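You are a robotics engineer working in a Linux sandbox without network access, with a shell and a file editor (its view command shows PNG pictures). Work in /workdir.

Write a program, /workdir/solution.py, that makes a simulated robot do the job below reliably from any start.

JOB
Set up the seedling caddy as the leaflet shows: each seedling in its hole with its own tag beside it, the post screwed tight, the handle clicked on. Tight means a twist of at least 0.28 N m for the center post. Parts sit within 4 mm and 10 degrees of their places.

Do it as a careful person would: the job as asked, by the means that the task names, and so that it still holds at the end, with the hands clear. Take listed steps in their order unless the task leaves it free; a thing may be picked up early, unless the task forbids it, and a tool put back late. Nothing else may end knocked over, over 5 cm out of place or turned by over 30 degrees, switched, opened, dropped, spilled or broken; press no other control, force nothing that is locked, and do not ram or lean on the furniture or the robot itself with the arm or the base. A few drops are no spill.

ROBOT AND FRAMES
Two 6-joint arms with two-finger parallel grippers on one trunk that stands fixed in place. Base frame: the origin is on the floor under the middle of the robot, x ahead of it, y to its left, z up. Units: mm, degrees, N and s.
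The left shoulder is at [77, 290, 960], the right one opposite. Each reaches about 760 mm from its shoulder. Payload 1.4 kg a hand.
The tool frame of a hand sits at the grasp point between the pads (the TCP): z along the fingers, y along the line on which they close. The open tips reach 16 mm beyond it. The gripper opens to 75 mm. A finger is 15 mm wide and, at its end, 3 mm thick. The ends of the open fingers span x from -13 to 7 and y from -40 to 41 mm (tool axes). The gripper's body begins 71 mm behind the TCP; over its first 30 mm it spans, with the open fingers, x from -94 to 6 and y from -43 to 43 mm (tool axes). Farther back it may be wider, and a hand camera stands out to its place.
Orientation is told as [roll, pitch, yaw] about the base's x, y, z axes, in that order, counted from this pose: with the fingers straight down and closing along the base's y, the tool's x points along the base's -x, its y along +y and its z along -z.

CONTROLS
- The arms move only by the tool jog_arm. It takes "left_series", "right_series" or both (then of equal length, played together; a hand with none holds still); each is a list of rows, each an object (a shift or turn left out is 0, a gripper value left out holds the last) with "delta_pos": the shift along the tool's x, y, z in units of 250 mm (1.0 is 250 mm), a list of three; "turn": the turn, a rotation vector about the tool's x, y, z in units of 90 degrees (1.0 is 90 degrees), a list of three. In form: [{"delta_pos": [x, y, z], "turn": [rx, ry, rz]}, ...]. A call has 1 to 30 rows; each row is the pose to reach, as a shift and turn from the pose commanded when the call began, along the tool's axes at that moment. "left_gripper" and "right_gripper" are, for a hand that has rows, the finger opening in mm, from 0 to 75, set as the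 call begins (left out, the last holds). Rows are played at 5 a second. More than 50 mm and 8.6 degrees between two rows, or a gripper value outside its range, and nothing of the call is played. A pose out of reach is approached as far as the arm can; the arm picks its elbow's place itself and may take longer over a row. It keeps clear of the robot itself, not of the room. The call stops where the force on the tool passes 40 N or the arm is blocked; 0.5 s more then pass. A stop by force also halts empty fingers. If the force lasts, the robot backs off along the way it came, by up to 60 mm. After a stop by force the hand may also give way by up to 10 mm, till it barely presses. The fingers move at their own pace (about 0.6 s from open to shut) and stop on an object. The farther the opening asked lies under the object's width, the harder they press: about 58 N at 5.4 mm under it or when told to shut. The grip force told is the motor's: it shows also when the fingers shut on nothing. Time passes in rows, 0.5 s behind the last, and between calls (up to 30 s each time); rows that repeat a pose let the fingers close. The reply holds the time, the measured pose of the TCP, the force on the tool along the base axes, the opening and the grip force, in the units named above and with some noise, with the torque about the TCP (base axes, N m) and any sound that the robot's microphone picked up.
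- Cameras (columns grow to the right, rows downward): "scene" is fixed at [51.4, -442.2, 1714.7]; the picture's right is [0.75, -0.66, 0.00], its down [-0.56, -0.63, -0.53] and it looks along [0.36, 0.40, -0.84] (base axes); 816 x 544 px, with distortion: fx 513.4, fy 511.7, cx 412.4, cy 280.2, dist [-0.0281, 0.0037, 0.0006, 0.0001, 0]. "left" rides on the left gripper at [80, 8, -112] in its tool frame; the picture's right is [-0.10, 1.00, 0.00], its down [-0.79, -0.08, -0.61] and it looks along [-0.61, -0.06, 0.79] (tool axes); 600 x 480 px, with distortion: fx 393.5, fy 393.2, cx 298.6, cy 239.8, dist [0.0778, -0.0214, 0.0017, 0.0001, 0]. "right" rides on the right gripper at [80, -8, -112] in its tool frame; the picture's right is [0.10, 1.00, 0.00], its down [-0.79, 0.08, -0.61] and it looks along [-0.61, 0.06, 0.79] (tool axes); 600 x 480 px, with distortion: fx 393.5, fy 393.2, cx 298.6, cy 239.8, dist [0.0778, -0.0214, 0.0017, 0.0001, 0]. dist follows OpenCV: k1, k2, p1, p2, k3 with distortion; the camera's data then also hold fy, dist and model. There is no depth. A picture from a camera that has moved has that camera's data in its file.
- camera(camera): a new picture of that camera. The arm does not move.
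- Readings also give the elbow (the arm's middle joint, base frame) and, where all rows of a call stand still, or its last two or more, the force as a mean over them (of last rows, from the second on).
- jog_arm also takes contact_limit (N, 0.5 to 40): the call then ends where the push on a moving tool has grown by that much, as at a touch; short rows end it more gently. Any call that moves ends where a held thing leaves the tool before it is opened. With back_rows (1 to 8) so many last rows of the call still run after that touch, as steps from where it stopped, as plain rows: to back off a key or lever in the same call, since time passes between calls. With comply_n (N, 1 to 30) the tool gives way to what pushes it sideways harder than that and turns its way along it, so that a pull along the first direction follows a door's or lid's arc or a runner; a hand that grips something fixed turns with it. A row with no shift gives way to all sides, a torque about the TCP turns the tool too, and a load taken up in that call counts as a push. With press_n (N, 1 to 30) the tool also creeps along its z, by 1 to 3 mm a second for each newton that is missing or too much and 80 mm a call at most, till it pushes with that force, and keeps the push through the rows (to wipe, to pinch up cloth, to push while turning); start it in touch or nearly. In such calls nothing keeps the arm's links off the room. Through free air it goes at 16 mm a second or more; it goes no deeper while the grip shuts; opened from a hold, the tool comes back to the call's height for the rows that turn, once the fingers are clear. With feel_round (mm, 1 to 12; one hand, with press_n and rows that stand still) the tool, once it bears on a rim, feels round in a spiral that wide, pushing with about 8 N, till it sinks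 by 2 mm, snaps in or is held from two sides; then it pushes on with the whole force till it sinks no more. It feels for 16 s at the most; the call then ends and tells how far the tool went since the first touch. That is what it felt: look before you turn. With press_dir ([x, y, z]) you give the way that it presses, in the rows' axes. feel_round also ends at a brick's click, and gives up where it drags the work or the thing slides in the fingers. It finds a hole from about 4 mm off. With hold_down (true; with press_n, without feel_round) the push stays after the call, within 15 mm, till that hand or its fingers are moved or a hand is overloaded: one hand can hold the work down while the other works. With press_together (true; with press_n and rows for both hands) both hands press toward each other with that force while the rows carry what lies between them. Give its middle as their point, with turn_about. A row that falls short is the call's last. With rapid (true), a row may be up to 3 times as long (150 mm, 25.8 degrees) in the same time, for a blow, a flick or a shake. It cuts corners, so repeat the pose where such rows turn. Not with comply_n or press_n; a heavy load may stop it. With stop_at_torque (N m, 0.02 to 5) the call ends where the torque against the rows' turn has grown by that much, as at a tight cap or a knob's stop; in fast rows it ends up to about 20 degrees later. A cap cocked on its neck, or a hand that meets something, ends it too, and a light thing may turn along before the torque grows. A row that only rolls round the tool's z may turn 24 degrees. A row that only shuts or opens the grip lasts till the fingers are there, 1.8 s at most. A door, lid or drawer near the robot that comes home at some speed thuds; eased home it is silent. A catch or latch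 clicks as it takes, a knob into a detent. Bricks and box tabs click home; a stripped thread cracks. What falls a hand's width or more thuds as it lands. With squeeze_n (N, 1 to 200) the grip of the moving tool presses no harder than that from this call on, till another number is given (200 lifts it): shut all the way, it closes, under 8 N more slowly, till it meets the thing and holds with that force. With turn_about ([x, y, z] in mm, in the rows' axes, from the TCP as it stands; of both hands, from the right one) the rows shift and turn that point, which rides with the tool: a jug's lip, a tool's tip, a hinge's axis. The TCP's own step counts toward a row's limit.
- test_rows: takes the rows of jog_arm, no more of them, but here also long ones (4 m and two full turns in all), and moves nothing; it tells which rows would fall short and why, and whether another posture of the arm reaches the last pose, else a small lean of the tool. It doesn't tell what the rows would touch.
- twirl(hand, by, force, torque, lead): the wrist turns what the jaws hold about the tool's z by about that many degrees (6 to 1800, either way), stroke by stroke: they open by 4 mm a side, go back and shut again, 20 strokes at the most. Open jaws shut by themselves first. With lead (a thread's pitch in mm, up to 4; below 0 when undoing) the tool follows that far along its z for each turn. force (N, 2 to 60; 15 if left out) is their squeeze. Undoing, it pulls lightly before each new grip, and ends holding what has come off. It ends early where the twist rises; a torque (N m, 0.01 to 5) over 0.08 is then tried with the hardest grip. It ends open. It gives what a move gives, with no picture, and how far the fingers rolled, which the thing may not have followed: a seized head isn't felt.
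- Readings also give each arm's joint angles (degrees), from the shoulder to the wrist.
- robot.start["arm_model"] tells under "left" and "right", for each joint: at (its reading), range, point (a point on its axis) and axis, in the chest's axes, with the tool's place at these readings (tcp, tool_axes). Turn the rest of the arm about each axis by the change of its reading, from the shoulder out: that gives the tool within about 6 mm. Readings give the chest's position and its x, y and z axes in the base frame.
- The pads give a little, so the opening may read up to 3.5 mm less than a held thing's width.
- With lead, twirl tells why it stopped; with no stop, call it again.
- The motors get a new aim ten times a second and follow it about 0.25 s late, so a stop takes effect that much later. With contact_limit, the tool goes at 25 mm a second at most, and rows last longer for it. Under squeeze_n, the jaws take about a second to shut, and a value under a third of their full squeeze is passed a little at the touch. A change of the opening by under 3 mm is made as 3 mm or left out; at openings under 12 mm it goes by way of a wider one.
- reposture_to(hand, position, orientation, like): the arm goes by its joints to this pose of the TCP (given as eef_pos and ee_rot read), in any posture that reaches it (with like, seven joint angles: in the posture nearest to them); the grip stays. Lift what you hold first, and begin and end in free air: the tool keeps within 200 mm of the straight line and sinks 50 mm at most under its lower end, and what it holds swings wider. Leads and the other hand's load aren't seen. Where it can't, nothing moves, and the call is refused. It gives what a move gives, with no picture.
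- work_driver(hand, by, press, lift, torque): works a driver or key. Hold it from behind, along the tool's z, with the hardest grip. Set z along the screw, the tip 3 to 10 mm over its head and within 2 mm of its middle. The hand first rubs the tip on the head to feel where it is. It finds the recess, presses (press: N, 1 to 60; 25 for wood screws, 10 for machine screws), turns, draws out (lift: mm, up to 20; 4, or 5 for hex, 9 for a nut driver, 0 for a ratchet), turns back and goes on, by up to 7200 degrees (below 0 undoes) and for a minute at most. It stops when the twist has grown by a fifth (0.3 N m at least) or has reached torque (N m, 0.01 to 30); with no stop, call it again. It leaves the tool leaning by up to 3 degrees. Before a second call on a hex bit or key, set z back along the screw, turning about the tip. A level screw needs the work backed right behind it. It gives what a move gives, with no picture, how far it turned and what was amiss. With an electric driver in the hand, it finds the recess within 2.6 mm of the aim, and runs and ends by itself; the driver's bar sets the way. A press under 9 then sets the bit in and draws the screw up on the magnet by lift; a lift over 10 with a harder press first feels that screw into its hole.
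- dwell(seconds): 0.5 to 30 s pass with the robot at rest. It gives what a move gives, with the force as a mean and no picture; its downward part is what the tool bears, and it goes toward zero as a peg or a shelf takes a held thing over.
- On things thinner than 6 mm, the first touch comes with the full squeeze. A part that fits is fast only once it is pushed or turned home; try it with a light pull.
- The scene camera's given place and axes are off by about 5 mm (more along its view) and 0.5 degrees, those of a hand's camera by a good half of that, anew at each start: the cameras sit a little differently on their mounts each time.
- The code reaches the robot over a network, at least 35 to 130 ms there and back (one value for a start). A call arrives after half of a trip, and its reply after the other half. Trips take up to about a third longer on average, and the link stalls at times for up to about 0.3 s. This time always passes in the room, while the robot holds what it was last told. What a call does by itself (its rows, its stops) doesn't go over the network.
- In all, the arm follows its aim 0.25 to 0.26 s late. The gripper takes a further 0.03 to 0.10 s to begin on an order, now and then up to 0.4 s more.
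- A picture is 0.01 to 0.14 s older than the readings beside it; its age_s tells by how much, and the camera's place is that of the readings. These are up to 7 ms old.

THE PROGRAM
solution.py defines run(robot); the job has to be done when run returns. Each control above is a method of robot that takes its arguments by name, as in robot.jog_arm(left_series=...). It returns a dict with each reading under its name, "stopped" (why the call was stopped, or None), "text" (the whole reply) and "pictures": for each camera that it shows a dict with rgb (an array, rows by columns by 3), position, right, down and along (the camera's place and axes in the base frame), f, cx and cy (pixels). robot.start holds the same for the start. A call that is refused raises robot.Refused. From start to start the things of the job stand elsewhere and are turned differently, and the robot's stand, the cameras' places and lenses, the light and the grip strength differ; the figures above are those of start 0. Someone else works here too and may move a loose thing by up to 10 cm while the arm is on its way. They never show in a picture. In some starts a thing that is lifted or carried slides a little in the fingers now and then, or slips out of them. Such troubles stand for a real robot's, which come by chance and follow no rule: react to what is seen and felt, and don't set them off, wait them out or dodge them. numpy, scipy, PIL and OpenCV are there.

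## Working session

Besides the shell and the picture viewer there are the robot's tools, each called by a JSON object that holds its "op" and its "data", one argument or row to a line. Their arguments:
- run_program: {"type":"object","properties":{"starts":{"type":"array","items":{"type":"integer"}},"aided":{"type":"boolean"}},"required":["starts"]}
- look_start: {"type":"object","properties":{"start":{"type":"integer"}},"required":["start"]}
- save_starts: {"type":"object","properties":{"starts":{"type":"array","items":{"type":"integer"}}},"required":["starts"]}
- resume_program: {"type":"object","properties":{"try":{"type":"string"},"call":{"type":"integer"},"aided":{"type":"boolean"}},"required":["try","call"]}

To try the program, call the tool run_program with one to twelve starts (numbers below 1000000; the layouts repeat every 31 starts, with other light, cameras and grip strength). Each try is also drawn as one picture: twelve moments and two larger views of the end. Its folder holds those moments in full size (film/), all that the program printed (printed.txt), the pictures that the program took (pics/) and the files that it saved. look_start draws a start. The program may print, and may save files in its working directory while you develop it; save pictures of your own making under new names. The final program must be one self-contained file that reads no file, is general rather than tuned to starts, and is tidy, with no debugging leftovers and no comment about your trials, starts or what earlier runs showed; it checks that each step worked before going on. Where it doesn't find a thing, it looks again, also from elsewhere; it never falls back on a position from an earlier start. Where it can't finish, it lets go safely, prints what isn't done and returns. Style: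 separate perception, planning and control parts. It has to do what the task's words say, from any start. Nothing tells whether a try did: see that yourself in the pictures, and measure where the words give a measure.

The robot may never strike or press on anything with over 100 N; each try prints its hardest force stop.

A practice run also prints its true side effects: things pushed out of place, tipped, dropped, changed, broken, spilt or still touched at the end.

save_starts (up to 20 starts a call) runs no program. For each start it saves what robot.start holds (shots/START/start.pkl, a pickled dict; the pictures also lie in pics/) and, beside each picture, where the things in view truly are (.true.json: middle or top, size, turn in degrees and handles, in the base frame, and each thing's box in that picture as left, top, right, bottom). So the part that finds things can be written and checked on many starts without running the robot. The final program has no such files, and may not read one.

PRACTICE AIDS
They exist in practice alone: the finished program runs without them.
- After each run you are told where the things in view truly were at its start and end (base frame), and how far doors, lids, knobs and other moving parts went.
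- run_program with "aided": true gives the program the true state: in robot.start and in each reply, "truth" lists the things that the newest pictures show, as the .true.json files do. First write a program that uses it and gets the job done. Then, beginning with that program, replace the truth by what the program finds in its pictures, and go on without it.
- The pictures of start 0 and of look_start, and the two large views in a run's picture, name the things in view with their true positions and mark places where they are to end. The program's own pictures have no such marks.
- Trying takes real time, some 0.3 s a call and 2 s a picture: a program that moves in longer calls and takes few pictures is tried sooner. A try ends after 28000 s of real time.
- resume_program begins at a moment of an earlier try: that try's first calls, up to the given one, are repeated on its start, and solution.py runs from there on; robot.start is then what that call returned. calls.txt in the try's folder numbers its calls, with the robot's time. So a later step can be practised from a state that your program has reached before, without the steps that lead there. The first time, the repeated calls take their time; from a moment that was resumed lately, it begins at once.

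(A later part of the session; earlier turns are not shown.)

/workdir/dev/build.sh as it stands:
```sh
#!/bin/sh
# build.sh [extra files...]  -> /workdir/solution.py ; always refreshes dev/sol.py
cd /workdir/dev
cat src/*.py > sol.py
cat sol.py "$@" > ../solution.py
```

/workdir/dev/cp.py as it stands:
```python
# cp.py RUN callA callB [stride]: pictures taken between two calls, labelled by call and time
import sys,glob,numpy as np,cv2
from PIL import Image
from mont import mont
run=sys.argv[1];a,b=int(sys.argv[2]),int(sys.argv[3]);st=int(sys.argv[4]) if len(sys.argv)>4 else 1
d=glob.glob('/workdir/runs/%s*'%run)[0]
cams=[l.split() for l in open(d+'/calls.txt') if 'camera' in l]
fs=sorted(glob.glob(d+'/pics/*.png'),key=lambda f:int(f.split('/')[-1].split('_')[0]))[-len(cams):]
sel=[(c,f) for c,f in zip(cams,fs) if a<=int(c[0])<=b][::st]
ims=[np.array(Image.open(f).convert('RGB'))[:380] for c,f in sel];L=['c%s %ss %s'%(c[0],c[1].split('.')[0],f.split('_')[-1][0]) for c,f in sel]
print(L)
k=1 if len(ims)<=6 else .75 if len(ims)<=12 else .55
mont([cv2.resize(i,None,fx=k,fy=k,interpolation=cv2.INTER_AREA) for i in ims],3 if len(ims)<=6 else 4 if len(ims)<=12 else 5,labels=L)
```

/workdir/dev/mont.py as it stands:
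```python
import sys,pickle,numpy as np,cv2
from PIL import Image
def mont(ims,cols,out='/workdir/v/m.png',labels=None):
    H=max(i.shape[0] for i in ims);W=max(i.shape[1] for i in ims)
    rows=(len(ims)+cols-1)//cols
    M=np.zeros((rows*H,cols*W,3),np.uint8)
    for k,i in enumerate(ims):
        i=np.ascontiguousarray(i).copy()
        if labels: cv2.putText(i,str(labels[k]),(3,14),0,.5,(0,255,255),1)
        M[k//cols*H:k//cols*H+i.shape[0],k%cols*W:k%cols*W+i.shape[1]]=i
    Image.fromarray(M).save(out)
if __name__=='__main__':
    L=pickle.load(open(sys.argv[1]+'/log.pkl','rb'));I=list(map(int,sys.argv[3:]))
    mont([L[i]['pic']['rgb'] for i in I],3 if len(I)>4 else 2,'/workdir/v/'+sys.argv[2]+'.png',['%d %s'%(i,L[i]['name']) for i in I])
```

```bash
cd /workdir/dev/src; cat 47_world.py
```

```text
# ---------------------------------------------------------------------------------------------------
# Perception: keeping track of the things
# ---------------------------------------------------------------------------------------------------

STOCK = {TRAY: 1, PLATE: 1, POST: 1, HANDLE: 1, CUP: 6, TAG: 6}
PUSHED = spread_of((5, 5, 2), (3, 3, 5))
SHOVED = spread_of((5, 5, 0.2), (0.05, 0.05, 3))
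GRIPPED = spread_of((1.3, 0.5, 1.3), (1.5, 2.5, 1.5))
SLIDE, PIVOT = 7.0, 15.0
PINCH, PAD_GIVE = 8 * Z, 2.0


@dataclass(eq=False)
class Thing:
    """A part of the caddy.

    Last_seen and last_clear are the numbers of the last pictures that showed it at all, and clearly.
    Snags counts how often no way was found to carry it.
    While it is held, in_tool is its pose in the hand. Taken is that pose as the fingers shut on it, gripped as the
    last slide left it, and sighted as the hand's own camera last showed it.
    """
    shape: Shape
    frame: np.ndarray
    spread: np.ndarray
    votes: np.ndarray = field(default_factory=lambda: np.zeros(3))
    last_seen: int = 0
    last_clear: int = 0
    doubted: bool = False
    settled: bool = False
    snags: int = 0
    in_tool: np.ndarray = None
    taken: np.ndarray = None
    gripped: np.ndarray = None
    sighted: np.ndarray = None

    @property
    def kind(self):
        return KINDS[self.votes.argmax()] if self.votes.max() > 2 * np.sort(self.votes)[1] + 0.15 else None

    @property
    def name(self):
        return f"{self.kind} {self.shape.name}" if self.kind else self.shape.name

    @property
    def middle(self):
        return carry(self.frame, self.shape.centre)

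    @property
    def tilt(self):
        return angle_between(self.frame[:3, 2], Z)

    @property
    def rest(self):
        return min(self.shape.rests, key=lambda rest: abs(rest.tilt - self.tilt))

    @property
    def held(self):
        return self.in_tool is not None

    @property
    def is_landmark(self):
        return self.shape in Calibration.LANDMARKS and not self.held


class World:
    """What the pictures have shown so far."""

    def __init__(self):
        self.calibration = Calibration()
        self.things = []
        self.covered = False
        self.bystander, self.bystander_solids = None, []
        self.pictures = 0
        self.finger_fits = {1: 0, -1: 0}
        self.landmark_fits = {1: 0, -1: 0}

    def all(self, shape):
        return [thing for thing in self.things if thing.shape is shape]

    def one(self, shape):
        return next(iter(self.all(shape)), None)

    def lacks(self, shape):
        return sum(thing.held or not thing.doubted for thing in self.all(shape)) < STOCK[shape]

    def just_saw(self, thing):
        """Whether the last picture showed the thing, or the caddy on which it has its place."""
        return self.pictures in (thing.last_seen, thing.settled and self.base.last_seen)

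    @property
    def base(self):
        """The thing by which the caddy is seen: the tray, or the plate once that covers it."""
        return self.one(PLATE if self.covered else TRAY)

    @property
    def bench(self):
        """The bench's frame: level, where the tray stood at first."""
        frame = self.calibration.landmark(BENCH)
        return pose((*frame[:2, 3], BOARD_TOP), rot(Z, wrapped(heading(frame[:3, 0]), 180)))

    @property
    def caddy(self):
        """The frame of the berths, which is the tray's."""
        frame = self.base.frame @ pose(-PLATE_SEAT * self.covered * Z)
        return frame @ pose(axes=rot(Z, 180 * (frame[0, 0] < 0)))

    def over_caddy(self, points):
        return np.all(np.abs(carry(inverse(self.caddy), points)[..., :2]) < (98, 122), -1)

    def anchor(self, thing):
        """The landmark with which a thing moves."""
        if self.covered and self.over_caddy(thing.middle):
            return PLATE
        return thing.shape if thing.is_landmark else BENCH

    def riders(self):
        return [thing for thing in self.things if self.anchor(thing) is self.base.shape and not thing.held]

    def solids(self, without=()):
        placed = [(solid, thing.frame) for thing in self.things if thing not in without for solid in thing.shape.solids]
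        if self.base:
            bench = self.bench
            placed += [(solid, bench) for solid in BENCH.solids]
        return placed + [(solid, np.eye(4)) for solid in TRUNK.solids] + self.bystander_solids

    def stand_by(self, stance):
        """Notes an arm that stands still over the bench while the other one moves and looks; None if there is none."""
        self.bystander, self.bystander_solids = stance, []
        if stance:
            self.bystander_solids = arm_solids(stance.side, stance.read, self.calibration.tool(stance), stance.opening)

    def supports(self, shape):
        """Places all over the bench at which a thing could lie."""
        spacing = max(4.0, shape.radius / 14)
        x, y = grid(np.arange(-280, 230, spacing), np.arange(-620, 560, spacing))
        heights = np.where((np.abs(x + 20) < 175) & (np.abs(y) < 430), 0, TABLE_TOP - BOARD_TOP)
        places = carry(self.bench, np.column_stack([x, y, heights]))
        places[self.over_caddy(places), 2] = BOARD_TOP + (PLATE_SEAT if self.covered else TRAY_FLOOR)
        if shape is CUP:
            holes = carry(self.caddy, [(*at, 0) for at in LEAFLET])
            places[length((places[:, None] - holes)[..., :2]).min(1) < 12, 2] = BOARD_TOP + TRAY_FLOOR
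        return places

    def put(self, thing, frame, spread):
        """Notes that a thing should now rest at this pose. It is doubted till a picture bears that out."""
        thing.frame, thing.spread, thing.in_tool, thing.doubted, thing.settled = frame, spread, None, True, False
        if thing.is_landmark:
            self.calibration.place_landmark(thing.shape, frame, spread)
            if BENCH not in self.calibration.origins:
                self.calibration.copy_landmark(TRAY, BENCH)

    def cover(self):
        """Notes that the plate lies level on the tray."""
        plate, self.covered = self.one(PLATE), True
        height = self.one(TRAY).frame[2, 3] + PLATE_SEAT
        plate.frame = pose((*plate.frame[:2, 3], height), rot(Z, heading(plate.frame[:3, 0])))
        self.calibration.place_landmark(PLATE, plate.frame, spread_of((1, 1, 0.2), (0.05, 0.05, 0.3)))

    def touch_caddy(self, shift):
        """Allows for the caddy having slid by about so much."""
        self.calibration.loosen(self.base.shape, spread_of((shift, shift, 0.05), (0.02, 0.02, shift / 2)))

    def move_caddy(self, change):
        for thing in self.riders():
            thing.frame = change @ thing.frame
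        self.calibration.place_landmark(self.base.shape, self.base.frame, SHOVED)


class Observer:
    """Takes one picture into the world: follows what is known, doubts what has gone, searches for what is missing."""
    GRAZING = 68.0

    def __init__(self, world, view, stance):
        self.world, self.calibration, self.view, self.stance = world, world.calibration, view, stance
        self.holder = world.bystander or stance
        self.surprised = False

    def observe(self):
        world, side = self.world, self.stance.side
        world.pictures += 1
        self.calibration.arrive(self.stance)
        self.view.frame = self.calibration.camera(self.stance)
        self.carry_along()
        if world.finger_fits[side] < 3 and self.stance.opening > 70:
            self.fit_fingers()
        self.view.hide_fingers(self.calibration.tool(self.stance), self.stance.opening)
        if world.base:
            self.follow_caddy()
        else:
            x, y = grid(np.arange(300, 700, 14), np.arange(-250, 400, 14))
            self.search(TRAY, np.column_stack([x, y, np.full(len(x), BOARD_TOP)]))
        loose = [shape for shape in STOCK if shape is not TRAY and not (shape is PLATE and world.covered)]
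        for shape in loose:
            for thing in world.all(shape):
                self.follow(thing)
        for shape in loose:
            if world.lacks(shape) and world.landmark_fits[side] >= 2:
                places = world.supports(shape)
                places = places[angle_between(self.view.eye - places, Z) < self.GRAZING]
                on_plate = world.over_caddy(places) & world.covered
                self.search(shape, places[~on_plate])
                self.search(shape, places[on_plate], on_plate=True)

    def carry_along(self):
        for thing in self.world.things:
            if thing.held:
                thing.frame = self.calibration.tool(self.holder) @ thing.in_tool
        self.world.stand_by(self.world.bystander)

    def fit_fingers(self):
        landmark = functools.partial(self.calibration.tool, self.stance)
        fit = fit_edges(self.view, lambda tool: finger_edges(self.view, tool, self.stance.opening),
                        *self.calibration.expect(self.view, self.stance, landmark), None, 30)
        if fit.quality > 0.6:
            self.calibration.absorb(self.view, self.stance, landmark, fit)
            self.world.finger_fits[self.stance.side] += 1

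    def matcher(self, thing=None, on_plate=False):
        """A matcher that is blind to the leaflet and the other things, but for the plate if the thing may lie on it."""
        world, view = self.world, self.view
        others = [other for other in world.things
                  if other is not thing and not other.doubted and not (other.is_landmark and on_plate)]
        covers = [carry(other.frame, solid.corners) for other in others for solid in other.shape.solids]
        if world.base:
            covers.append(carry(world.bench, LEAFLET_FACE))
        explained = view.covered(covers, 2)
        if on_plate:
            # The tray shows round the plate and through its holes, and is as green as a leaf.
            tray, plate = (view.covered([carry(part.frame, part.shape.solids[0].corners)], margin)
                           for part, margin in ((world.one(TRAY), 3), (world.base, 0)))
            holes = view.covered([carry(world.base.frame, ring(23, 0) + (*at, 0)) for at in LEAFLET], 2)
            explained |= (tray & ~plate | holes) & (view.share("green") > 0.3)
        return Matcher(view, ~explained)

    def vagueness(self, thing):
        """The spread that the calibration leaves in where a resting thing shows."""
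        anchor, landmark = self.world.anchor(thing), self.calibration.landmark
        if anchor not in self.calibration.origins:
            return self.calibration.expect(self.view, self.stance, lambda states: thing.frame)[1]
        on_anchor = inverse(landmark(anchor)) @ thing.frame
        return self.calibration.expect(self.view, self.stance, lambda states: landmark(anchor, states) @ on_anchor)[1]

    def measure(self, thing, disturbed=False):
        """Fits a thing's edges where it should be, or farther around if it may have been disturbed."""
        if thing.held:
            return self.measure_held(thing, disturbed)
        spread = self.vagueness(thing) + (not thing.is_landmark) * thing.spread
        if not disturbed or thing is self.world.base:
            return self.best_fit(thing, thing.frame, spread + disturbed * SHOVED)
        spread += PUSHED
        by_colour = self.matcher(thing, self.world.covered).climb(thing.rest.patches, thing.frame, spread)[0]
        fits = [self.best_fit(thing, thing.frame, spread, [None, by_colour])]
        if thing.shape is PLATE:
            # Most of the plate's edges also match when it is taken to be one row of holes off.
            fits += [self.best_fit(thing, fits[0].frame @ pose(rows * HOLE_PITCH * Y), spread) for rows in (-1, 1)]
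        return max(fits, key=lambda fit: fit.merit)

    def measure_held(self, thing, disturbed):
        """A held thing can slide up or down and pivot between the pads, and a cup is squeezed oval."""
        holder, shape, from_aside = self.holder, thing.shape, self.holder is not self.stance
        tool, gripped = self.calibration.tool(holder), thing.sighted if from_aside else thing.gripped
        spread, starts, squash = GRIPPED.copy(), [None], np.eye(4)
        if disturbed:
            ways = np.array([[*tool[2, :3] * (SLIDE, 0, SLIDE), 0, 0, 0], [0, 0, 0, 0, PIVOT, 0],
                             [0, 0, 0, *shape.roll * gripped[:3, 1]]])
            spread += ways.T @ ways
            steps = np.column_stack(grid([-1, 0], np.linspace(-2, 2, 7), [-2, 0, 2] if shape.roll else [0]))
            starts = [tool @ thing.taken, *tool @ nudged(pose(PINCH), steps @ ways) @ pose(-PINCH) @ gripped]
        if shape.yields:
            across, along = gripped[1, :3], np.cross(gripped[1, :3], Z)
            dent = 1 - (holder.opening + PAD_GIVE) / shape.width
            squash[:3, :3] += dent * (np.outer(along, along) / 4 - np.outer(across, across))
        lever = np.eye(6)
        lever[:3, 3:] = np.radians(np.cross(np.eye(3), gripped[:3, 3] - PINCH)).T
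        lever = np.kron(np.eye(2), tool[:3, :3]) @ lever
        spread = lever @ spread @ lever.T
        if from_aside:
            spread += self.calibration.expect(self.view, self.stance,
                                              lambda states: self.calibration.tool(holder, states) @ gripped)[1]
        return self.best_fit(thing, tool @ gripped, spread, starts, squash)

    def best_fit(self, thing, expected, spread, starts=(None,), squash=np.eye(4)):
        placed = self.world.solids([thing])
        return max((fit_shape(self.view, thing.shape, placed, expected, spread, start, squash) for start in starts),
                   key=lambda fit: fit.merit)

    def follow(self, thing):
        """Returns whether the picture speaks against the thing being where it should be."""
        fit = self.measure(thing)
        loose_plate = thing.shape is PLATE and not self.world.covered
        if fit.quality < (0.8 if thing.held or loose_plate else 0.7) and fit.seen >= (90 if thing.is_landmark else 20):
            wider = self.measure(thing, disturbed=True)
            in_own_hand = thing.held and self.holder is self.stance
            better = wider.merit > 1.25 * fit.merit if loose_plate else wider.agreed > 1.15 * fit.agreed + 3
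            if wider.holds and better and (wider.quality > fit.quality + thing.shape.proof or not in_own_hand):
                fit = wider
                if thing.held:
                    thing.gripped = thing.sighted = inverse(self.calibration.tool(self.holder)) @ fit.frame
                elif loose_plate:
                    self.world.put(thing, fit.frame, PUSHED)
                elif thing.is_landmark:
                    self.calibration.loosen(thing.shape, SHOVED)
        if fit.holds:
            self.accept(thing, fit)
        gone = fit.seen >= (70 if thing.is_landmark else 25) and fit.quality < 0.45
        if gone and not thing.settled and not thing.doubted:
            thing.doubted = self.surprised = True
        return gone

    def follow_caddy(self):
        """Follows the caddy's base, and searches round its old place if it has gone."""
        world, base, plate = self.world, self.world.base, self.world.one(PLATE)
        hidden = plate not in (None, base) and not plate.held and length((plate.frame - base.frame)[:2, 3]) < 10
        if hidden or not self.follow(base):
            return
        base.doubted = True
        floor = carry(base.frame, base.shape.corners)[:, 2].min()
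        x, y = grid(np.arange(-130, 131, 10), np.arange(-130, 131, 10))
        places = np.column_stack([x, y, 0 * x]) + (*base.frame[:2, 3], floor)
        for frame, _ in Matcher(self.view).search(base.shape, base.rest, places, 2):
            yaw = wrapped(heading(frame[:3, 0]) - heading(base.frame[:3, 0]), 180)
            change = nudged(base.frame, (*(frame - base.frame)[:2, 3], 0, 0, 0, yaw)) @ inverse(base.frame)
            placed = [(solid, change @ thing.frame) for thing in world.riders() if thing is not base
                      for solid in thing.shape.solids]
            fit = fit_shape(self.view, base.shape, placed, change @ base.frame, SHOVED + self.vagueness(base))
            if fit.quality > 0.7 and fit.agreed > 80:
                world.move_caddy(change)
                self.accept(base, fit)
                return

    def accept(self, thing, fit):
        thing.last_seen, thing.doubted = self.world.pictures, False
        if fit.agreed >= 24 and fit.quality > 0.85:
            thing.last_clear = self.world.pictures
        if thing.is_landmark:
            self.recalibrate(thing.shape, fit)
        elif thing.held:
            thing.frame, thing.in_tool = fit.frame, inverse(self.calibration.tool(self.holder)) @ fit.frame
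            if self.holder is self.stance:
                thing.sighted = thing.in_tool
        else:
            loose = fit.spread + self.vagueness(thing) + spread_of(1.5, 1.5)
            thing.frame = fit.frame
            thing.spread = np.linalg.inv(np.linalg.inv(loose) + np.linalg.inv(thing.rest.spread))
        if thing.shape.kind_colours:
            thing.votes = thing.votes + kind_votes(self.view, thing.shape, thing.frame, self.world.solids([thing]))

    def recalibrate(self, shape, fit):
        """Takes a landmark's fit into the calibration. Each thing keeps its pose against its anchor."""
        world, landmark = self.world, self.calibration.landmark
        anchors = [world.anchor(thing) for thing in world.things]
        on_anchors = [inverse(landmark(anchor)) @ thing.frame for thing, anchor in zip(world.things, anchors)]
        self.calibration.absorb(self.view, self.stance, functools.partial(landmark, shape), fit)
        world.landmark_fits[self.stance.side] += fit.agreed > 80
        for thing, anchor, on_anchor in zip(world.things, anchors, on_anchors):
            thing.frame = landmark(anchor) @ on_anchor
        self.carry_along()

    def search(self, shape, places, on_plate=False):
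        world, matcher = self.world, functools.partial(self.matcher, None, on_plate)
        for rest in shape.rests if len(places) else ():
            rest = replace(rest, patches=on_plate and rest.on_plate or rest.patches)
            for frame, score in matcher().search(shape, rest, places, STOCK[shape] + 3):
                if score > 0.3 and world.lacks(shape) and matcher().score(rest.patches, frame[None])[0] > 0.3:
                    middle = carry(frame, shape.centre)
                    support = places[length((places - middle)[:, :2]).argmin(), 2]
                    laid = shape.resting(rest.tilt, heading(-frame[:3, 2] if rest.tilt else frame[:3, 0]))
                    self.consider(Thing(shape, shifted(laid, (*middle[:2], support)), rest.spread), frame)

    def consider(self, thing, start):
        """Lets a find join the world if its edges bear it out. It takes the place of a doubted thing."""
        world, shape = self.world, thing.shape
        doubted = [other for other in world.all(shape) if other.doubted and not other.held]
        spread = thing.spread + self.vagueness(thing)
        fit = fit_shape(self.view, shape, world.solids(doubted), thing.frame, spread, start)
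        votes = kind_votes(self.view, shape, fit.frame, []) if shape.kind_colours else np.ones(1)
        gaps = {other: length(other.middle - carry(fit.frame, shape.centre)) for other in world.all(shape)}
        twice = any(gap < 25 for other, gap in gaps.items() if other not in doubted)
        if fit.quality < 0.78 or fit.agreed <= max(20, 0.7 * shape.radius) or votes.max() < 0.15 or twice:
            return
        same = [other for other in doubted if gaps[other] < 25]
        akin = [other for other in doubted if other.kind in (None, KINDS[votes.argmax()])]
        if same or len(gaps) == STOCK[shape]:
            if not same + akin:
                return
            world.things.remove(min(same or akin, key=gaps.get))
        world.things.append(thing)
        world.put(thing, thing.frame, thing.spread)
        self.accept(thing, fit)
```

```bash
cd /workdir/dev/src; cat 50_planning.py
```

```text
# ---------------------------------------------------------------------------------------------------
# Planning: where to look from, how to grasp, and which way to go
# ---------------------------------------------------------------------------------------------------

STANDOFF = 50.0
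LIFT = 35.0
HOVER = 20.0
NEVER = np.inf


class Obstacles:
    """Placed solids, for clearance tests."""

    def __init__(self, placed):
        self.planes, bounds = [], []
        for solid, frame in placed:
            normals, corners = solid.planes[:, :3] @ frame[:3, :3].T, carry(frame, solid.corners)
            self.planes.append((normals.T, solid.planes[:, 3] - normals @ frame[:3, 3] + 3 * solid.soft))
            bounds.append((corners.min(0), corners.max(0)))
        self.low, self.high = np.moveaxis(np.array(bounds), 1, 0)

    def clearance(self, frames, skin, enough=15.0):
        """For each pose of a skin of points, its distance from the nearest solid, up to what is enough."""
        points = carry(frames.reshape(-1, 4, 4), skin)
        least = np.full(len(points), enough)
        low, high = self.low - enough, self.high + enough
        near = np.all((points.min(1)[:, None] < high) & (points.max(1)[:, None] > low), -1)
        for index in np.flatnonzero(near.any(0)):
            chosen = np.flatnonzero(near[:, index])
            rows, columns = np.nonzero(np.all((points[chosen] > low[index]) & (points[chosen] < high[index]), -1))
            normals, offsets = self.planes[index]
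            np.minimum.at(least, chosen[rows], (points[chosen[rows], columns] @ normals + offsets).max(1))
        return least.reshape(frames.shape[:-2])


def lines(frames, ways, distances):
    """Each pose shifted along its way by each of the distances."""
    return pose(np.asarray(ways)[..., None, :] * np.asarray(distances, float)[:, None]) @ frames[..., None, :, :]


def extremes(points):
    return points[ConvexHull(points).vertices]


def shortfall(values, least, ample):
    """A cost of 1 at the least value that will do, falling to 0 at an ample one."""
    return np.where(values < least, NEVER, (np.clip(ample - values, 0, None) / (ample - least)) ** 2)


def cheapest(bounds, extra_cost):
    """The index and cost of the best choice, where extra costs are slow to get and never negative."""
    best = (None, NEVER)
    for index in np.argsort(bounds):
        if bounds[index] >= best[1]:
            break
        best = min(best, (index, bounds[index] + extra_cost(index)), key=lambda pair: pair[1])
    return best


def subdivided(side, corners, shift, angle):
    """Joint angles along straight lines through the corners, in steps of the tool no longer than given."""
    steps = [corners[:1]]
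    for start, end in zip(corners, corners[1:]):
        tools = tool_at(side, np.linspace(start, end, 13))
        changes = change_between(tools[:-1], tools[1:])
        count = int(np.ceil(12 * max(length(changes[:, :3]).max() / shift, length(changes[:, 3:]).max() / angle)))
        steps.append(np.linspace(start, end, count + 1)[1:])
    return np.vstack(steps)


def next_aim(aim, misses, leeway):
    """Shifts the aim toward where a hole most likely lies, after pecks that missed it at these offsets."""
    spots = np.column_stack(grid(np.linspace(-4, 4, 33), np.linspace(-4, 4, 33), [0])) * leeway
    chances = (1 + (length(spots) / (2 * leeway)) ** 2) ** -2
    for miss in misses:
        chances *= 1 - 0.9 * np.exp(-(length((spots - miss)[:, :2]) / leeway) ** 2)
    step = np.clip(0.7 * (spots[chances.argmax()] - misses[-1]) * (1, 1, 0), -2 * leeway, 2 * leeway)
    return np.clip(aim + step, -7 * leeway, 7 * leeway)


def off_centre(side, tools, point):
    """How far a point lies toward the border of the picture, which is at 1."""
    seen = carry(inverse(tools @ camera_mount(side)), point)
    across, down = (np.degrees(np.arctan2(seen[..., axis], seen[..., 2])) for axis in (0, 1))
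    return np.maximum(np.abs(across) / 35, np.abs(down + 6) / 24)


@dataclass(eq=False)
class Berth:
    """A place for a thing: its equally good poses in the caddy's frame, and the lift at which it comes free there."""
    shape: Shape
    poses: np.ndarray
    depth: float = 0.0
    kind: str = None

    @classmethod
    def upright(cls, shape, place, depth, kind=None):
        return cls(shape, pose(place, rot(Z, np.arange(0, 360, shape.period or 15.0))), depth, kind)

    @property
    def name(self):
        return f"{self.kind} {self.shape.name}" if self.kind else self.shape.name

    def miss(self, caddy, frame):
        """How far a pose is from the berth: its middle across and above it (mm), and in angle."""
        changes = change_between(self.poses @ pose(self.shape.centre), inverse(caddy) @ frame @ pose(self.shape.centre))
        angle = length(changes[:, 3:]).min() if self.shape.period else angle_between(caddy[:3, 2], frame[:3, 2])
        return length(changes[0, :2]), changes[0, 2], angle

    def holds(self, caddy, thing):
        across, above, angle = self.miss(caddy, thing.frame)
        return not thing.held and thing.kind == self.kind and across < 5 and -6 < above < 3 and angle < self.shape.lean


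POST_SEAT, THREAD, SNAP = PLATE_SEAT + HUB_TOP, 5.5, 1.5
PLATE_BERTH = Berth.upright(PLATE, PLATE_SEAT * Z, STUD_TIP - PLATE_SEAT + 4)
CUP_BERTHS = [Berth.upright(CUP, (*at, TRAY_FLOOR), PLATE_SEAT - TRAY_FLOOR, kind) for at, kind in LEAFLET.items()]
TAG_BERTHS = [Berth.upright(TAG, (*at, PLATE_SEAT), SOCKET_TOP, kind) for at, kind in SOCKETS.items()]
POST_BERTH = Berth.upright(POST, POST_SEAT * Z, STUD_TIP - POST_SEAT)
POST_LOOSE = Berth.upright(POST, (POST_SEAT + THREAD) * Z, POST_BERTH.depth - THREAD)
HANDLE_BERTH = Berth.upright(HANDLE, (POST_SEAT + POST_SHOULDER) * Z, POST_TOP - POST_SHOULDER)
HANDLE_LOOSE = Berth.upright(HANDLE, (POST_SEAT + POST_SHOULDER + SNAP) * Z, HANDLE_BERTH.depth - SNAP)
HANDLE_ANY_WAY = replace(HANDLE_LOOSE, poses=HANDLE_LOOSE.poses[0] @ pose(axes=rot(Z, np.arange(0, 360, 10.0))))


@dataclass
class Transfer:
    """One carry: the arm, the tool in the thing's frame, where it ends, and the open hand's way at each end."""
    side: int
    grasp: np.ndarray
    berth: Berth
    goal: np.ndarray
    way_in: np.ndarray
    way_out: np.ndarray
    opening: float
    cost: float


class Station:
    """Rates the tool poses at which one arm takes a thing up or sets it down."""
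    WAYS = np.array([0.0, 0.5, 1.0])
    GRAZE = 9.0

    def __init__(self, planner, side, thing, opening, rise=LIFT):
        self.planner, self.side, self.shape, self.rise = planner, side, thing.shape, rise
        self.obstacles = Obstacles([(solid, shifted(frame, -self.GRAZE * Z) if solid in BENCH.solids[:2] else frame)
                                    for solid, frame in planner.world.solids(without=[thing])])
        self.open_hand = hand_skin(side, opening)
        self.extremes = extremes(self.open_hand)
        self.least_gap = -5 if thing.held else 1
        self.known = {}

    def bound(self, frames, grasps):
        """For each pose of the thing and each grasp, the cost that follows from the floor and the arm's posture."""
        tools = frames[..., None, :, :] @ grasps
        floors = carry(frames, self.shape.corners)[..., 2].min(-1, keepdims=True)
        costs = (angle_between(tools[..., :3, 2], -Z) / 50) ** 2
        heights = tools[..., 2, :3] @ self.extremes.T + tools[..., 2, 3:] - np.minimum(floors, BOARD_TOP)[..., None]
        costs += 2 * shortfall((heights + 9 * (self.extremes[:, 2] > 0)).min(-1), 6, 12)
        usable = costs < NEVER
        room = self.planner.room(self.side, lines(tools[usable], Z, (0, self.rise))).min(-1)
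        costs[usable] += 3 * shortfall(room, 3, 20)
        return costs + self.planner.distaste(self.side, tools)

    def rate(self, frame, grasp):
        """The cost of how tight it is there, and the best way for the open hand to come or go."""
        tool = frame @ grasp
        key = np.round(tool[:3] * (30, 30, 30, 1)).astype(int).tobytes()
            self.known[key] = self.examine(frame, tool)

    def examine(self, frame, tool):
        if self.obstacles.clearance(tool, self.open_hand, 2.0) < 1.5:
            return NEVER, Z
        ways = unit(np.outer(self.WAYS, Z) - np.outer(1 - self.WAYS, tool[:3, 2]))
        stops = lines(tool, ways, (0, 8, 18, 32, STANDOFF))
        gaps = self.obstacles.clearance(stops, self.open_hand, 12.0)
        own = Obstacles([(solid, frame) for solid in self.shape.solids]).clearance(stops, self.open_hand, 4.0)
        costs = 4 * shortfall(gaps.min(1), 1.5, 9) + shortfall(gaps[:, -1], 4, 12)
        costs += shortfall(own.min(1), self.least_gap, 4) + shortfall(self.planner.room(self.side, stops).min(1), 2, 8)
        costs += 2 * np.clip(off_centre(self.side, stops[:, -1], carry(frame, self.shape.centre)) - 0.5, 0, 1) ** 2
        rise = self.obstacles.clearance(lines(tool, Z, (15, LIFT)), hand_skin(self.side, self.shape.width), 8.0)
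        return costs.min() + 2 * shortfall(rise.min(), 1.5, 8), ways[costs.argmin()]


class Errand:
    """Plans how one thing gets to a berth: in one carry, or with stopovers at which it is grasped anew.

    A makeshift errand also considers the spare grasps, and opens the fingers less.
    """
    REGRASP, MOST_CARRIES = 3.0, 3

    def __init__(self, planner, thing, berth, holder, makeshift=False):
        shape = thing.shape
        self.world, self.thing, self.berth = planner.world, thing, berth
        self.opening = shape.width + 9 if makeshift else shape.opening
        rise = max(LIFT, berth.depth + HOVER)
        self.stations = [Station(planner, side, thing, self.opening, rise) for side in SIDES.values()]
        present = [inverse(thing.in_tool)[None]] if thing.held else []
        self.grasps = np.vstack([*present, shape.grasps, *(shape.spare_grasps if makeshift else ())])
        self.holds = list(itertools.product(self.stations, self.grasps))
        self.holder = holder

    def plan(self):
        """The first carry, with the cost of the whole errand; None if there is no way."""
        direct = self.search([], NEVER)
        if self.thing.settled or direct and direct.cost < self.REGRASP + 2:
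            return direct
        return self.search(self.stopovers(), direct.cost if direct else NEVER) or direct

    def search(self, stopovers, limit):
        """Takes the cheapest chain by the bounds and looks at it closely, till one bears the close look."""
        ends = [(None, None)] + [(berth, goal) for berth in (self.berth, *stopovers) for goal in berth.poses]
        frames = np.array([self.thing.frame] + [self.world.caddy @ goal for _, goal in ends[1:]])
        costs = np.hstack([station.bound(frames, self.grasps) for station in self.stations])
        ways = {}
        if self.thing.held:
            present = 0 if self.holder == self.stations[0].side else len(self.grasps)
            costs[0] = np.where(np.arange(len(self.holds)) == present, 0, NEVER)
            ways[0, present] = Z
        while True:
            cost, chain = self.cheapest_chain(costs)
            if cost >= limit:
                return None
            if all(link in ways for link in chain):
                (station, grasp), end = self.holds[chain[0][1]], ends[chain[1][0]]
                return Transfer(station.side, grasp, *end, ways[chain[0]], ways[chain[1]], self.opening, cost)
            for place, hold in set(chain) - set(ways):
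                station, grasp = self.holds[hold]
                extra, ways[place, hold] = station.rate(frames[place], grasp)
                costs[place, hold] += extra

    def cheapest_chain(self, costs):
        """The cost and the pairs of place and hold, from row 0 of the table to one of the berth's rows."""
        first_stop = 1 + len(self.berth.poses)
        waiting = np.where(np.arange(len(costs)) < first_stop, 0.0, NEVER)
        waiting[0], stages = NEVER, []
        for _ in range(self.MOST_CARRIES if first_stop < len(costs) else 1):
            open_rows = np.flatnonzero(waiting < NEVER)
            totals = costs[open_rows] + waiting[open_rows, None]
            onward = costs + totals.min(0)
            stages.append((onward.argmin(1), open_rows[totals.argmin(0)]))
            waiting[first_stop:] = onward[first_stop:].min(1) + self.REGRASP
        place, chain = 0, []
        for holds, places in reversed(stages):
            if not 0 < place < first_stop:
                chain += [(place, holds[place]), (places[holds[place]], holds[place])]
                place = chain[-1][0]
        return onward[0].min(), chain

    def stopovers(self):
        """Free holes and sockets, and free places on the board."""
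        shape, bench, caddy = self.thing.shape, self.world.bench, self.world.caddy
        obstacles = self.stations[0].obstacles
        free = [Berth(shape, other.poses[::1 if shape.period else 6], other.depth) for other in CUP_BERTHS + TAG_BERTHS
                if other.shape is shape and other is not self.berth
                and all(other.miss(caddy, thing.frame)[0] > 30 or thing.held for thing in self.world.all(shape))]
        free += [HANDLE_ANY_WAY] * (shape is HANDLE)
        x, y = grid(np.arange(-150, 91, 60), np.arange(-360, 361, 60))
        places = np.column_stack([x, y, 0 * x])
        spots, standing = carry(bench, places)[:, None, :2], obstacles.high[:, 2] > BOARD_TOP + 2
        gaps = length(spots - np.clip(spots, obstacles.low[standing, :2], obstacles.high[standing, :2])).min(1)
        places = places[(gaps > shape.radius + 15) & (x > shape.radius - 195)]
        rests = [shape.resting(rest.tilt, np.arange(0, 360, 30.0)) for rest in shape.rests if rest.steady]
        return free + [Berth(shape, inverse(caddy) @ bench @ shifted(poses, place))
                       for place in places[::1 + len(places) // 14] for poses in rests]


class Planner:
    MARGIN, SAFE_MARGIN = 22.0, 75.0
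    RAISING = np.array([0, -1, 0, 1, 0, 0])
    SIGHT = rot(Y, -24) @ Z
    SWEEP_STEP, SWEEP_STEPS = 6.0, 27

    def __init__(self, world):
        self.world, self.calibration = world, world.calibration
        self.shunned = {1: [], -1: []}

    def distaste(self, side, tools):
        """A cost for tool poses near those at which the arm has failed."""
        costs = np.zeros(tools.shape[:-2])
        for failed in self.shunned[side]:
            turned = 3 - np.sum(tools[..., :3, :3] * failed[:3, :3], (-1, -2))
            costs += 4 * np.exp(-turned / np.radians(25) ** 2 - (length((tools - failed)[..., :3, 3]) / 30) ** 2)
        return costs

    def room(self, side, tools):
        return room_left(self.calibration.readings_for(side, tools))

    def tools(self, side, joints):
        return self.calibration.tool(Stance(side, joints, joints, 0))

    def park(self, side):
        return joints_for(side, pose((258, 473 * side, 1000), hand_axes(40 * side, 10)))

    def route(self, side, start, end, skin, without=()):
        """Corners of a clear way between two sets of joint readings, raised no more than needed; or None."""
        obstacles = Obstacles(self.world.solids(without))
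        at_ends = obstacles.clearance(self.tools(side, np.array([start, end])), skin, self.MARGIN)
        best = (-NEVER, None)
        for rises in sorted(itertools.product((0, 4, 9, 15, 23, 33), repeat=2), key=sum):
            raised = np.array([start, end]) + np.outer(rises, self.RAISING)
            corners = np.array([start, *np.minimum(raised, np.maximum([start, end], HIGHEST - 3)), end])
            tools = self.tools(side, subdivided(side, corners, 14, 4))
            run = np.concatenate([[0], np.cumsum(length(np.diff(tools[:, :3, 3], axis=0)))])
            needed = np.minimum(self.MARGIN, np.minimum(at_ends[0] + run / 4, at_ends[1] + (run[-1] - run) / 4) - 2)
            gaps = obstacles.clearance(tools, skin, self.MARGIN)
            if np.all(gaps >= needed):
                return corners
            best = max(best, ((gaps - np.minimum(needed, 8)).min(), corners), key=lambda pair: pair[0])
        return best[1] if best[0] >= 0 else None

    def lookout(self, side, target, distance, earlier, floor, without, toward):
        """A tool pose from which the camera sees a point, unlike the earlier camera places; None if there is none."""
        def dislike(sights, _):
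            repeats = sum(shortfall(angle_between(sights, eye - target), -1, 35) for eye in earlier)
            return 2 * repeats + (angle_between(sights, toward) / 35) ** 2

        return self.best_view(side, target + 12 * np.array([X, -X, Y, -Y, Z]), [distance], floor, without, dislike)

    def side_view(self, side, thing, mouth):
        """A tool pose from which the free arm sees a held thing's foot, across the line of sight of the holding arm."""
        own_sight = unit(self.calibration.camera(self.world.bystander)[:3, 3] - mouth)
        wrist = carry(self.calibration.tool(self.world.bystander), WRIST_TO_TOOL)

        def dislike(sights, tools):
            costs = 4 * (unit(sights) @ own_sight) ** 2 + ((length(sights) - 200) / 130) ** 2
            costs += ((angle_between(sights, Z) - 55) / 15) ** 2
            if thing.shape.thin:
                face_on = np.abs(unit(sights) @ thing.frame[:3, 0])
                return costs + shortfall(face_on, EDGE_ON + 0.05, 0.4) + 6 * face_on ** 2
            return costs + 6 * shortfall(length(carry(tools, extremes(hand_skin(side, 75))) - wrist).min(-1), 100, 165)

        foot = mouth + np.vstack([np.outer(np.arange(2, 40, 6), Z), 5 * X + 2 * Z, -5 * X + 2 * Z])
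        return self.best_view(side, foot, np.arange(230, 441, 30), BOARD_TOP, [thing], dislike)

    def best_view(self, side, points, distances, floor, without, dislike):
        """The tool pose with a free view of the points whose line from them to the camera is least disliked."""
        azimuths, tilts, distances = grid(np.arange(-180, 180, 15), np.arange(-30, 61, 7.5), distances)
        axes = hand_axes(azimuths, tilts)
        sights = -distances[:, None] * (axes @ self.SIGHT)
        eyes = points.mean(0) + sights
        tools = pose(eyes - axes @ camera_mount(side)[:3, 3], axes)
        costs = 2 * shortfall(self.room(side, tools), 4, 25) + dislike(sights, tools) + self.distaste(side, tools)
        costs[tools[:, 2, 3] < floor] = NEVER
        placed, obstacles, skin = self.world.solids(without), Obstacles(self.world.solids()), hand_skin(side, 75)

        def hindrance(index):
            hidden = blocked(eyes[index], points, placed).mean()
            return 3 * hidden + shortfall(obstacles.clearance(tools[index], skin, 35.0), 20, 35)

        index, cost = cheapest(costs, hindrance)
        return tools[index] if cost < NEVER else None

    def lift(self, side, tool, skin, thing):
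        """The tool poses by which a thing is lifted: straight up, or inward from the table's edge if there is room."""
        inward = TABLE_EDGE + self.SAFE_MARGIN - carry(inverse(self.world.bench), thing.middle)[0]
        for rise in (15, 25, LIFT) if inward > 20 else ():
            stops = lines(shifted(tool, rise * Z), (LIFT - rise) * Z + inward * X, np.linspace(0, 1, 6))
            gaps = Obstacles(self.world.solids([thing])).clearance(stops[1:], skin, 8.0)
            if gaps.min() > 5 and self.room(side, stops).min() > 3:
                return stops[0], stops[-1]
        return (shifted(tool, LIFT * Z),)

    def escape(self, side, tool, skin, without):
        """The tool pose to which a hand gets away most freely."""
        homeward = unit((shoulder(side) - tool[:3, 3]) * (1, 1, 0))
        ways = unit(np.array([Z, Z - tool[:3, 2], -tool[:3, 2], Z + homeward / 2]))
        stops = lines(tool, ways, (10, 25, STANDOFF))
        merits = Obstacles(self.world.solids(without)).clearance(stops, skin, 8.0).sum(1) - np.arange(4) / 2
        return stops[np.argmax(merits + 5 * np.minimum(self.room(side, stops).min(1) - 2, 0)), -1]

    def free_shift(self, shift):
        """As much of a shift of the caddy as the things round it allow."""
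        base, shares = self.world.base, np.linspace(0, 1, 11)
        outline = crease(rounded(98, 122, 12, 3 - PLATE_SEAT), 8)[:, :3]
        skin = np.vstack([outline + rise * Z for rise in (0, 13, 26)])
        gaps = Obstacles(self.world.solids(self.world.riders())).clearance(lines(base.frame, shift, shares), skin, 2.5)
        return shift * shares[np.cumprod(gaps >= min(gaps[0], 2.0)).sum() - 1]

    def sweep(self, post):
        """The arm and the longest clockwise run of tool poses round an upright post's origin."""
        choices = []
        for side, tilt in itertools.product(SIDES.values(), range(0, 51, 10)):
            station = Station(self, side, post, POST.opening)
            grasps = grips(hand_axes(np.arange(720, 0, -self.SWEEP_STEP), tilt), POST_GRIP * Z, 6)
            tools = shifted(grasps, post.frame[:3, 3])
            free = self.room(side, tools) > 8
            free[free] = station.obstacles.clearance(tools[free], station.open_hand, 8.0) > 5 if free.any() else False
            run = max(np.split(grasps, np.flatnonzero(~free)), key=len)[1:]
            spare = max(0, len(run) - self.SWEEP_STEPS)
            choices.append((len(run) - spare - tilt / 8, side, run[spare // 2:][:self.SWEEP_STEPS]))
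        _, side, run = max(choices, key=lambda choice: choice[0])
        if len(run) < 6:
            raise Trouble("no hand can turn the post")
        return side, run

    def push(self, point, without):
        """The arm and the tool pose with which the shut fingers best push down on a point."""
        azimuths, tilts = grid(np.arange(0, 360, 10), np.arange(0, 61, 5))
        axes = hand_axes(azimuths, tilts)
        tools = grips(axes, point - np.minimum(tilts / 5, 6)[:, None] * axes[:, :, 0], 0)
        obstacles, choices = Obstacles(self.world.solids(without)), []
        for side in SIDES.values():
            costs = (tilts / 40) ** 2
            costs += 2 * shortfall(self.room(side, lines(tools, Z, (0, LIFT))).min(1), 3, 20)
            skin = hand_skin(side, 0)
            index, cost = cheapest(costs, lambda index: shortfall(obstacles.clearance(tools[index], skin, 20.0), 8, 20))
            choices.append((cost, side, index))
        cost, side, index = min(choices, key=lambda choice: choice[0])
        if cost == NEVER:
            raise Trouble("no hand can push there")
        return side, tools[index]
```

```bash
cd /workdir; cat runs/055_start258/printed.txt; echo; cat runs/055_start250/printed.txt; echo; cat runs/057_start270/printed.txt
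```

```text
Trouble: the left arm stopped: it cannot get there
Trouble: the post is not where it was
Trouble: the post is not where it was
Trouble: the post is not where it was
Trouble: the post is not where it was
Trouble: the post is not where it was
The caddy is set up.

Trouble: the hand has no clear way
Trouble: there is no way to bring the mustard tag to its place
Trouble: there is no way to bring the mustard tag to its place
Trouble: there is no way to bring the mustard tag to its place
Trouble: there is no way to bring the mustard tag to its place
Trouble: there is no way to bring the mustard tag to its place
The caddy is set up.

Trouble: the left arm stopped: stopped in row 7 (left hand): the held thing left the tool; the commanded pose is now the measured one
Trouble: the post is not down on the plate
The caddy is set up.
```

```bash
cd /workdir/dev; wc -l ../runs/055_start258/calls.txt; grep -n "reposture\|dwell" ../runs/055_start258/calls.txt | cut -c1-100 | tail -20; cat ob.py | head -60; cat dbg.py | head -120; cat mres.sh
```

```text
814 ../runs/055_start258/calls.txt
1:1 0.8 s reposture_to
3:3 5.5 s reposture_to
296:296 621.7 s dwell
334:334 699.3 s reposture_to
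336:336 701.1 s reposture_to
399:399 838.2 s dwell
import glob,sys
exec(open('/workdir/dev/sol.py').read()+open('/workdir/dev/dbg.py').read().replace('Observer.observe=observe',''))
from mont import mont
def load(run,i):
    f=glob.glob('/workdir/runs/%s*/obs_%03d.pkl'%(run,i))[0]
    w,pic,st,truth=Up(open(f,'rb')).load();DBG.truth=truth;DBG.fits=[]
    return w,pic,st
def replay(run,i):
    w,pic,st=load(run,i);v=View(pic);o=Observer(w,v,st);o.observe();return w,v,o
def base_img(v):
    im=np.clip(v.rgb,0,255).astype(np.uint8).copy();im[~v.free]//=2;im[~v.free,2]+=40;return im
def zoomfit(v,P,N,colour,size=700,z=None,reach=4,gain=1):
    u=v.pixels(P);lo=np.maximum(u.min(0)-12,0).astype(int);hi=np.minimum(u.max(0)+12,v.size).astype(int)
    z=z or min(8,size/max(hi-lo))
    im=cv2.resize(np.clip(v.rgb*gain,0,255).astype(np.uint8)[lo[1]:hi[1],lo[0]:hi[0]],None,fx=z,fy=z,interpolation=cv2.INTER_CUBIC)
    o,f=nearest_edges(v,u,N,np.full(len(u),float(reach)),colour)
    for a,n,oo,ff in zip(u,N,o,f):
        c=tuple(np.round((a-lo+.5)*z-.5).astype(int).tolist())
        cv2.circle(im,c,2,(0,255,255) if ff and abs(oo)<1.2 else (255,0,255) if ff else (255,0,0),-1)
        if ff: cv2.line(im,c,tuple(np.round((a+n*oo-lo+.5)*z-.5).astype(int).tolist()),(255,255,255),1)
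    return im
def zoom(w,v,t,**k): return zoomfit(v,*edges_of(v,t.shape,t.frame,w.solids([t])),**k)
print=builtins.print


# ---- dev only ----
import pickle, time, io, base64, zlib, os
import builtins
def print(*a,**k):
    with open('log.txt','a') as f: builtins.print(*a,file=f)
np.set_printoptions(precision=2,suppress=True,linewidth=190)
SHAPES={s.name:s for s in (TRAY,PLATE,CUP,TAG,POST,HANDLE,BENCH,TRUNK)}
BERTHS=[PLATE_BERTH,*CUP_BERTHS,*TAG_BERTHS,POST_BERTH,HANDLE_BERTH,HANDLE_ANY_WAY,POST_LOOSE,HANDLE_LOOSE]
CLASSES={c.__name__:c for c in list(globals().values()) if isinstance(c,type) and c.__module__==__name__}
class DBG: robot=None;calls=0;truth=None;pics=0;t0=time.time();job=None;quiet=False;fits=[];log=[]
class Pk(pickle.Pickler):
    def persistent_id(s,o):
        if isinstance(o,Shape): return ('s',o.name)
        if o is DBG.robot: return ('r',)
        if DBG.robot is not None and o is DBG.robot.Refused: return ('f',)
        if isinstance(o,type) and o.__name__ in CLASSES: return ('c',o.__name__)
        for i,b in enumerate(BERTHS):
            if o is b: return ('b',i)
class Up(pickle.Unpickler):
    def persistent_load(s,p): return (DBG.robot.Refused if DBG.robot else Trouble) if p[0]=='f' else SHAPES[p[1]] if p[0]=='s' else DBG.robot if p[0]=='r' else BERTHS[p[1]] if p[0]=='b' else CLASSES[p[1]]
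def dumps(o):
    f=io.BytesIO();Pk(f).dump(o);return f.getvalue()
def mark(name,*extra):
    open('mark_%s.pkl'%name,'wb').write(dumps((DBG.calls,DBG.job,extra)));print('MARK',name,'call',DBG.calls)
def restore(robot,blob):
    DBG.robot=Spy(robot);DBG.calls,DBG.job,extra=Up(io.BytesIO(zlib.decompress(base64.b64decode(blob)))).load();return (DBG.job,*extra)
class Spy:
    def __init__(s,r): s.r=r;s.Refused=r.Refused;s.start={k:v for k,v in r.start.items() if k not in('pictures','truth')}
    def __getattr__(s,n):
        def f(**k):
            r=getattr(s.r,n)(**k);DBG.calls+=1;DBG.last=r
            if n=='camera': DBG.truth=r.get('truth');DBG.pic=r['pictures'][k['camera']];return r
            DBG.clock=r.get('clock')
            snd={k:v for k,v in r.items() if not k.startswith(('left','right','chest','clock','text','stopped','pictures','truth','stops'))}
            if 'out of reach' in r.get('text',''): print('   ! SHORT',DBG.calls,[l for l in r['text'].split('\n') if 'out of reach' in l])
            if r.get('stopped') or snd: print('   !',DBG.calls,r.get('stopped'),snd)
            return {k:v for k,v in r.items() if k not in('pictures','truth')}
        return f
def true_err(w,t):
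    T=DBG.truth or [];b=[x for x in T if 'board' in x['name']]
    if b: DBG.board=np.array(b[0]['centre'],float)
    c=[x for x in T if t.shape.name in x['name']]
    if not c or not hasattr(DBG,'board'): return ''
    m=carry(inverse(w.bench)@t.frame,{CUP:44*Z,PLATE:3.5*Z}.get(t.shape,t.shape.centre))
    o=np.array([DBG.board[0]+20,DBG.board[1],750]);x=min(c,key=lambda x:length(x['centre']-o-m))
    return 'true %s yaw %s tilt %s err %s'%(x['centre']-o,x.get('yaw'),x.get('tilt'),m-(x['centre']-o))
def tell(t,tag=''):
    w=DBG.job.world;f=inverse(w.bench)@t.frame
    print('  ',tag,t.name,'seen' if w.just_saw(t) else 'UNSEEN',f[:3,3],'yaw %.1f tilt %.1f'%(heading(f[:3,0]),t.tilt),true_err(w,t))
def overlay(w,v):
    im=np.clip(v.rgb,0,255).astype(np.uint8).copy();im=cv2.resize(im,None,fx=2,fy=2,interpolation=cv2.INTER_CUBIC)
    for t in w.things:
        for u in v.pixels(edges_of(v,t.shape,t.frame,w.solids([t]))[0]): cv2.circle(im,tuple(np.round((u+.5)*2-.5).astype(int).tolist()),1,(0,255,255) if w.just_saw(t) else (255,0,0),-1)
    return im
_measure=Observer.measure
def measure(s,t,*a,**k):
    f=_measure(s,t,*a,**k);DBG.fits.append((t,f));return f
Observer.measure=measure
_observe=Observer.observe
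def observe(s):
    w=s.world;DBG.fits=[];t0=time.time()
    if DBG.keep: open('obs_%03d.pkl'%(w.pictures+1),'wb').write(dumps((w,DBG.pic,s.stance,DBG.truth)))
    _observe(s)
    print(' pic %d c%d %s %.1fs'%(w.pictures,DBG.calls,'LR'[s.stance.side<0],time.time()-t0),len(w.things),''.join(t.shape.name[:2].title() for t in w.things if w.just_saw(t)),'|',' '.join('%s:%d/%d'%(t.shape.name[:2],f.agreed,f.seen) for t,f in DBG.fits if f.seen>12 and (f.quality<.7 or t.in_tool is not None or t.is_landmark)),'DOUBT '+','.join(t.name for t in w.things if t.doubted) if any(t.doubted for t in w.things) else '')
    cv2.imwrite('ov_%03d.jpg'%w.pictures,overlay(w,s.view)[:760,:,::-1],[1,85])
DBG.keep=True
Observer.observe=observe
def begin(robot):
    DBG.robot=Spy(robot);DBG.job=Job(DBG.robot);return DBG.job
def off(arm,tool,point=np.zeros(3)): return np.r_[carry(arm.tool,point)-carry(tool,point),change_between(tool,arm.tool)[3:]]

def wrap(cls,name,after=None,before=None):
    f=getattr(cls,name)
    def g(s,*a,**k):
        if before: before(s,*a)
        r=f(s,*a,**k)
        if after: after(s,r,*a)
        return r
    setattr(cls,name,g)
def _plan(s,p,thing,berth):
    a=(thing.frame@p.grasp)[:3,2];b=(s.world.caddy@p.goal@p.grasp)[:3,2]
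    print('PLAN t=%.0f'%DBG.clock,thing.name,'LR'[p.side<0],'cost %.1f tilt %.0f>%.0f az %.0f>%.0f'%(p.cost,angle_between(a,-Z),angle_between(b,-Z),heading(a),heading(b)),p.goal[:3,3],'' if p.berth is berth else 'STOPOVER');tell(thing,'before')
wrap(Worker,'approach',_plan)
wrap(Worker,'take',lambda s,r,t,b:(print('    width',s.arm.opening,s.arm.reading('finger_force'),change_between(inverse(s.plan.grasp),t.in_tool)),tell(t,'held')))
wrap(Worker,'set_down',lambda s,r,b:tell(DBG.carried,'after'),lambda s,b:setattr(DBG,'carried',s.held))
def go_on(j,first,last=99):
    w=j.world
    if not hasattr(j,'troubled'): j.troubled=False
    n=0;failed=False
    for st in j.stages():
        st=[(n+k,*x) for k,x in enumerate(st)];n+=len(st);st=[x for x in st if first<=x[0]<last]
        for _ in range(0 if failed else 2):
            rest=[]
            for i,name,step in st:
                print('STEP',i,name,'t=%.0f'%getattr(DBG,'clock',0),'real %.0f'%(time.time()-DBG.t0))
                if not j.persist(step): print('FAILED',name);rest.append((i,name,step));continue
                if i==0:
                    for t in w.things[1:]: tell(t)
                mark('s%d'%(i+1))
            st=rest
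        failed=failed or bool(st)
    any(j.persist(functools.partial(j.clear_hands,way)) for way in (j.lay_aside,j.hand_back))
    if DBG.truth:
        for t in w.things[1:]: tell(t)
    print('END t=%.0f real %.0f'%(DBG.clock,time.time()-DBG.t0))
wrap(Worker,'drag',lambda s,r,t,shift,rise:(print('   dragged',shift),tell(s.world.base)))
wrap(Worker,'peck',lambda s,r,aim:(print('     peck',aim[:2],s.offset()[:2],'%.1f'%s.sunk(),s.arm.reading('contact_force')),s.spotter_out and tell(s.held,'spotted')))
wrap(Worker,'lower',lambda s,r:print('     down',s.offset(),s.arm.reading('contact_force')))
wrap(Fitter,'stroke',lambda s,r,*a:(print('     stroke',r),tell(s.world.one(POST))))
_fol=Arm.follow
def _follow(s,legs,extra=0.0):
    _fol(s,legs,extra)
    if np.ndim(extra): print('     twist',s.reading('torque'),s.reading('contact_force'),s.opening)
Arm.follow=_follow
#!/bin/sh
# mres.sh RUN_START:STEP[:LAST] ...   one solution.py that resumes any of these marks (chosen by the left hand's reading)
cd /workdir/dev
python3 - "$@" <<'P' > /tmp/blob.py
import sys,glob,zlib,base64,re
print('BLOBS=[')
for a in sys.argv[1:]:
    r,s,*l=a.split(':');d=glob.glob('/workdir/runs/%s*'%r)[0]
    print((int(s),int(l[0]) if l else 99,base64.b64encode(zlib.compress(open(d+'/mark_s%s.pkl'%s,'rb').read())).decode()),',')
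    print(d,re.findall(r'MARK s%s call (\d+)'%s,open(d+'/log.txt').read()),file=sys.stderr)
print(''']
def run(robot):
    def gap(b):
        j,=restore(robot,b[2]);return sum(length(np.array(a.reading('eef_pos'))-robot.start[a.hand+'_eef_pos']) for a in j.arms.values())
    b=min(BLOBS,key=gap) if 'left_eef_pos' in robot.start else min(BLOBS,key=lambda b:min(length(Arm.read.fget(a)-joints_for(a.side,pose(p['position'],np.column_stack([p[n] for n in ('right','down','along')]))@inverse(camera_mount(a.side)))) for h,p in robot.start['pictures'].items() for a in [restore(robot,b[2])[0].arms[SIDES[h]]]))
    j,=restore(robot,b[2]);DBG.clock=j.arm.reply['clock']
    for t in j.world.things: t.__dict__.setdefault('snags',0)
    go_on(j,b[0],b[1])
''')
P
./build.sh dbg.py /tmp/blob.py
```

```bash
cd /workdir/dev; grep -n "camera" ../runs/055_start258/calls.txt | awk -F: '$1>520' | cut -d: -f2 | awk '{printf "%s(%d) ",$1,$2}'; echo; python3 cp.py 055_start258 560 660
```

```text
521(1096) 523(1101) 526(1106) 532(1118) 534(1123) 537(1132) 543(1140) 545(1146) 547(1152) 550(1160) 555(1168) 558(1178) 561(1186) 566(1197) 572(1206) 573(1207) 576(1219) 579(1225) 596(1258) 612(1287) 628(1317) 644(1347) 663(1386) 679(1415) 695(1445) 711(1474) 727(1504) 742(1528) 745(1536) 751(1547) 753(1550) 759(1559) 762(1567) 770(1584) 773(1594) 776(1602) 782(1615) 788(1624) 789(1625) 794(1641) 805(1664) 808(1668) 810(1672) 812(1677) 
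['c561 1186s r', 'c566 1197s r', 'c572 1206s l', 'c573 1207s r', 'c576 1219s l', 'c579 1225s l', 'c596 1258s l', 'c612 1287s l', 'c628 1317s l', 'c644 1347s l']
```

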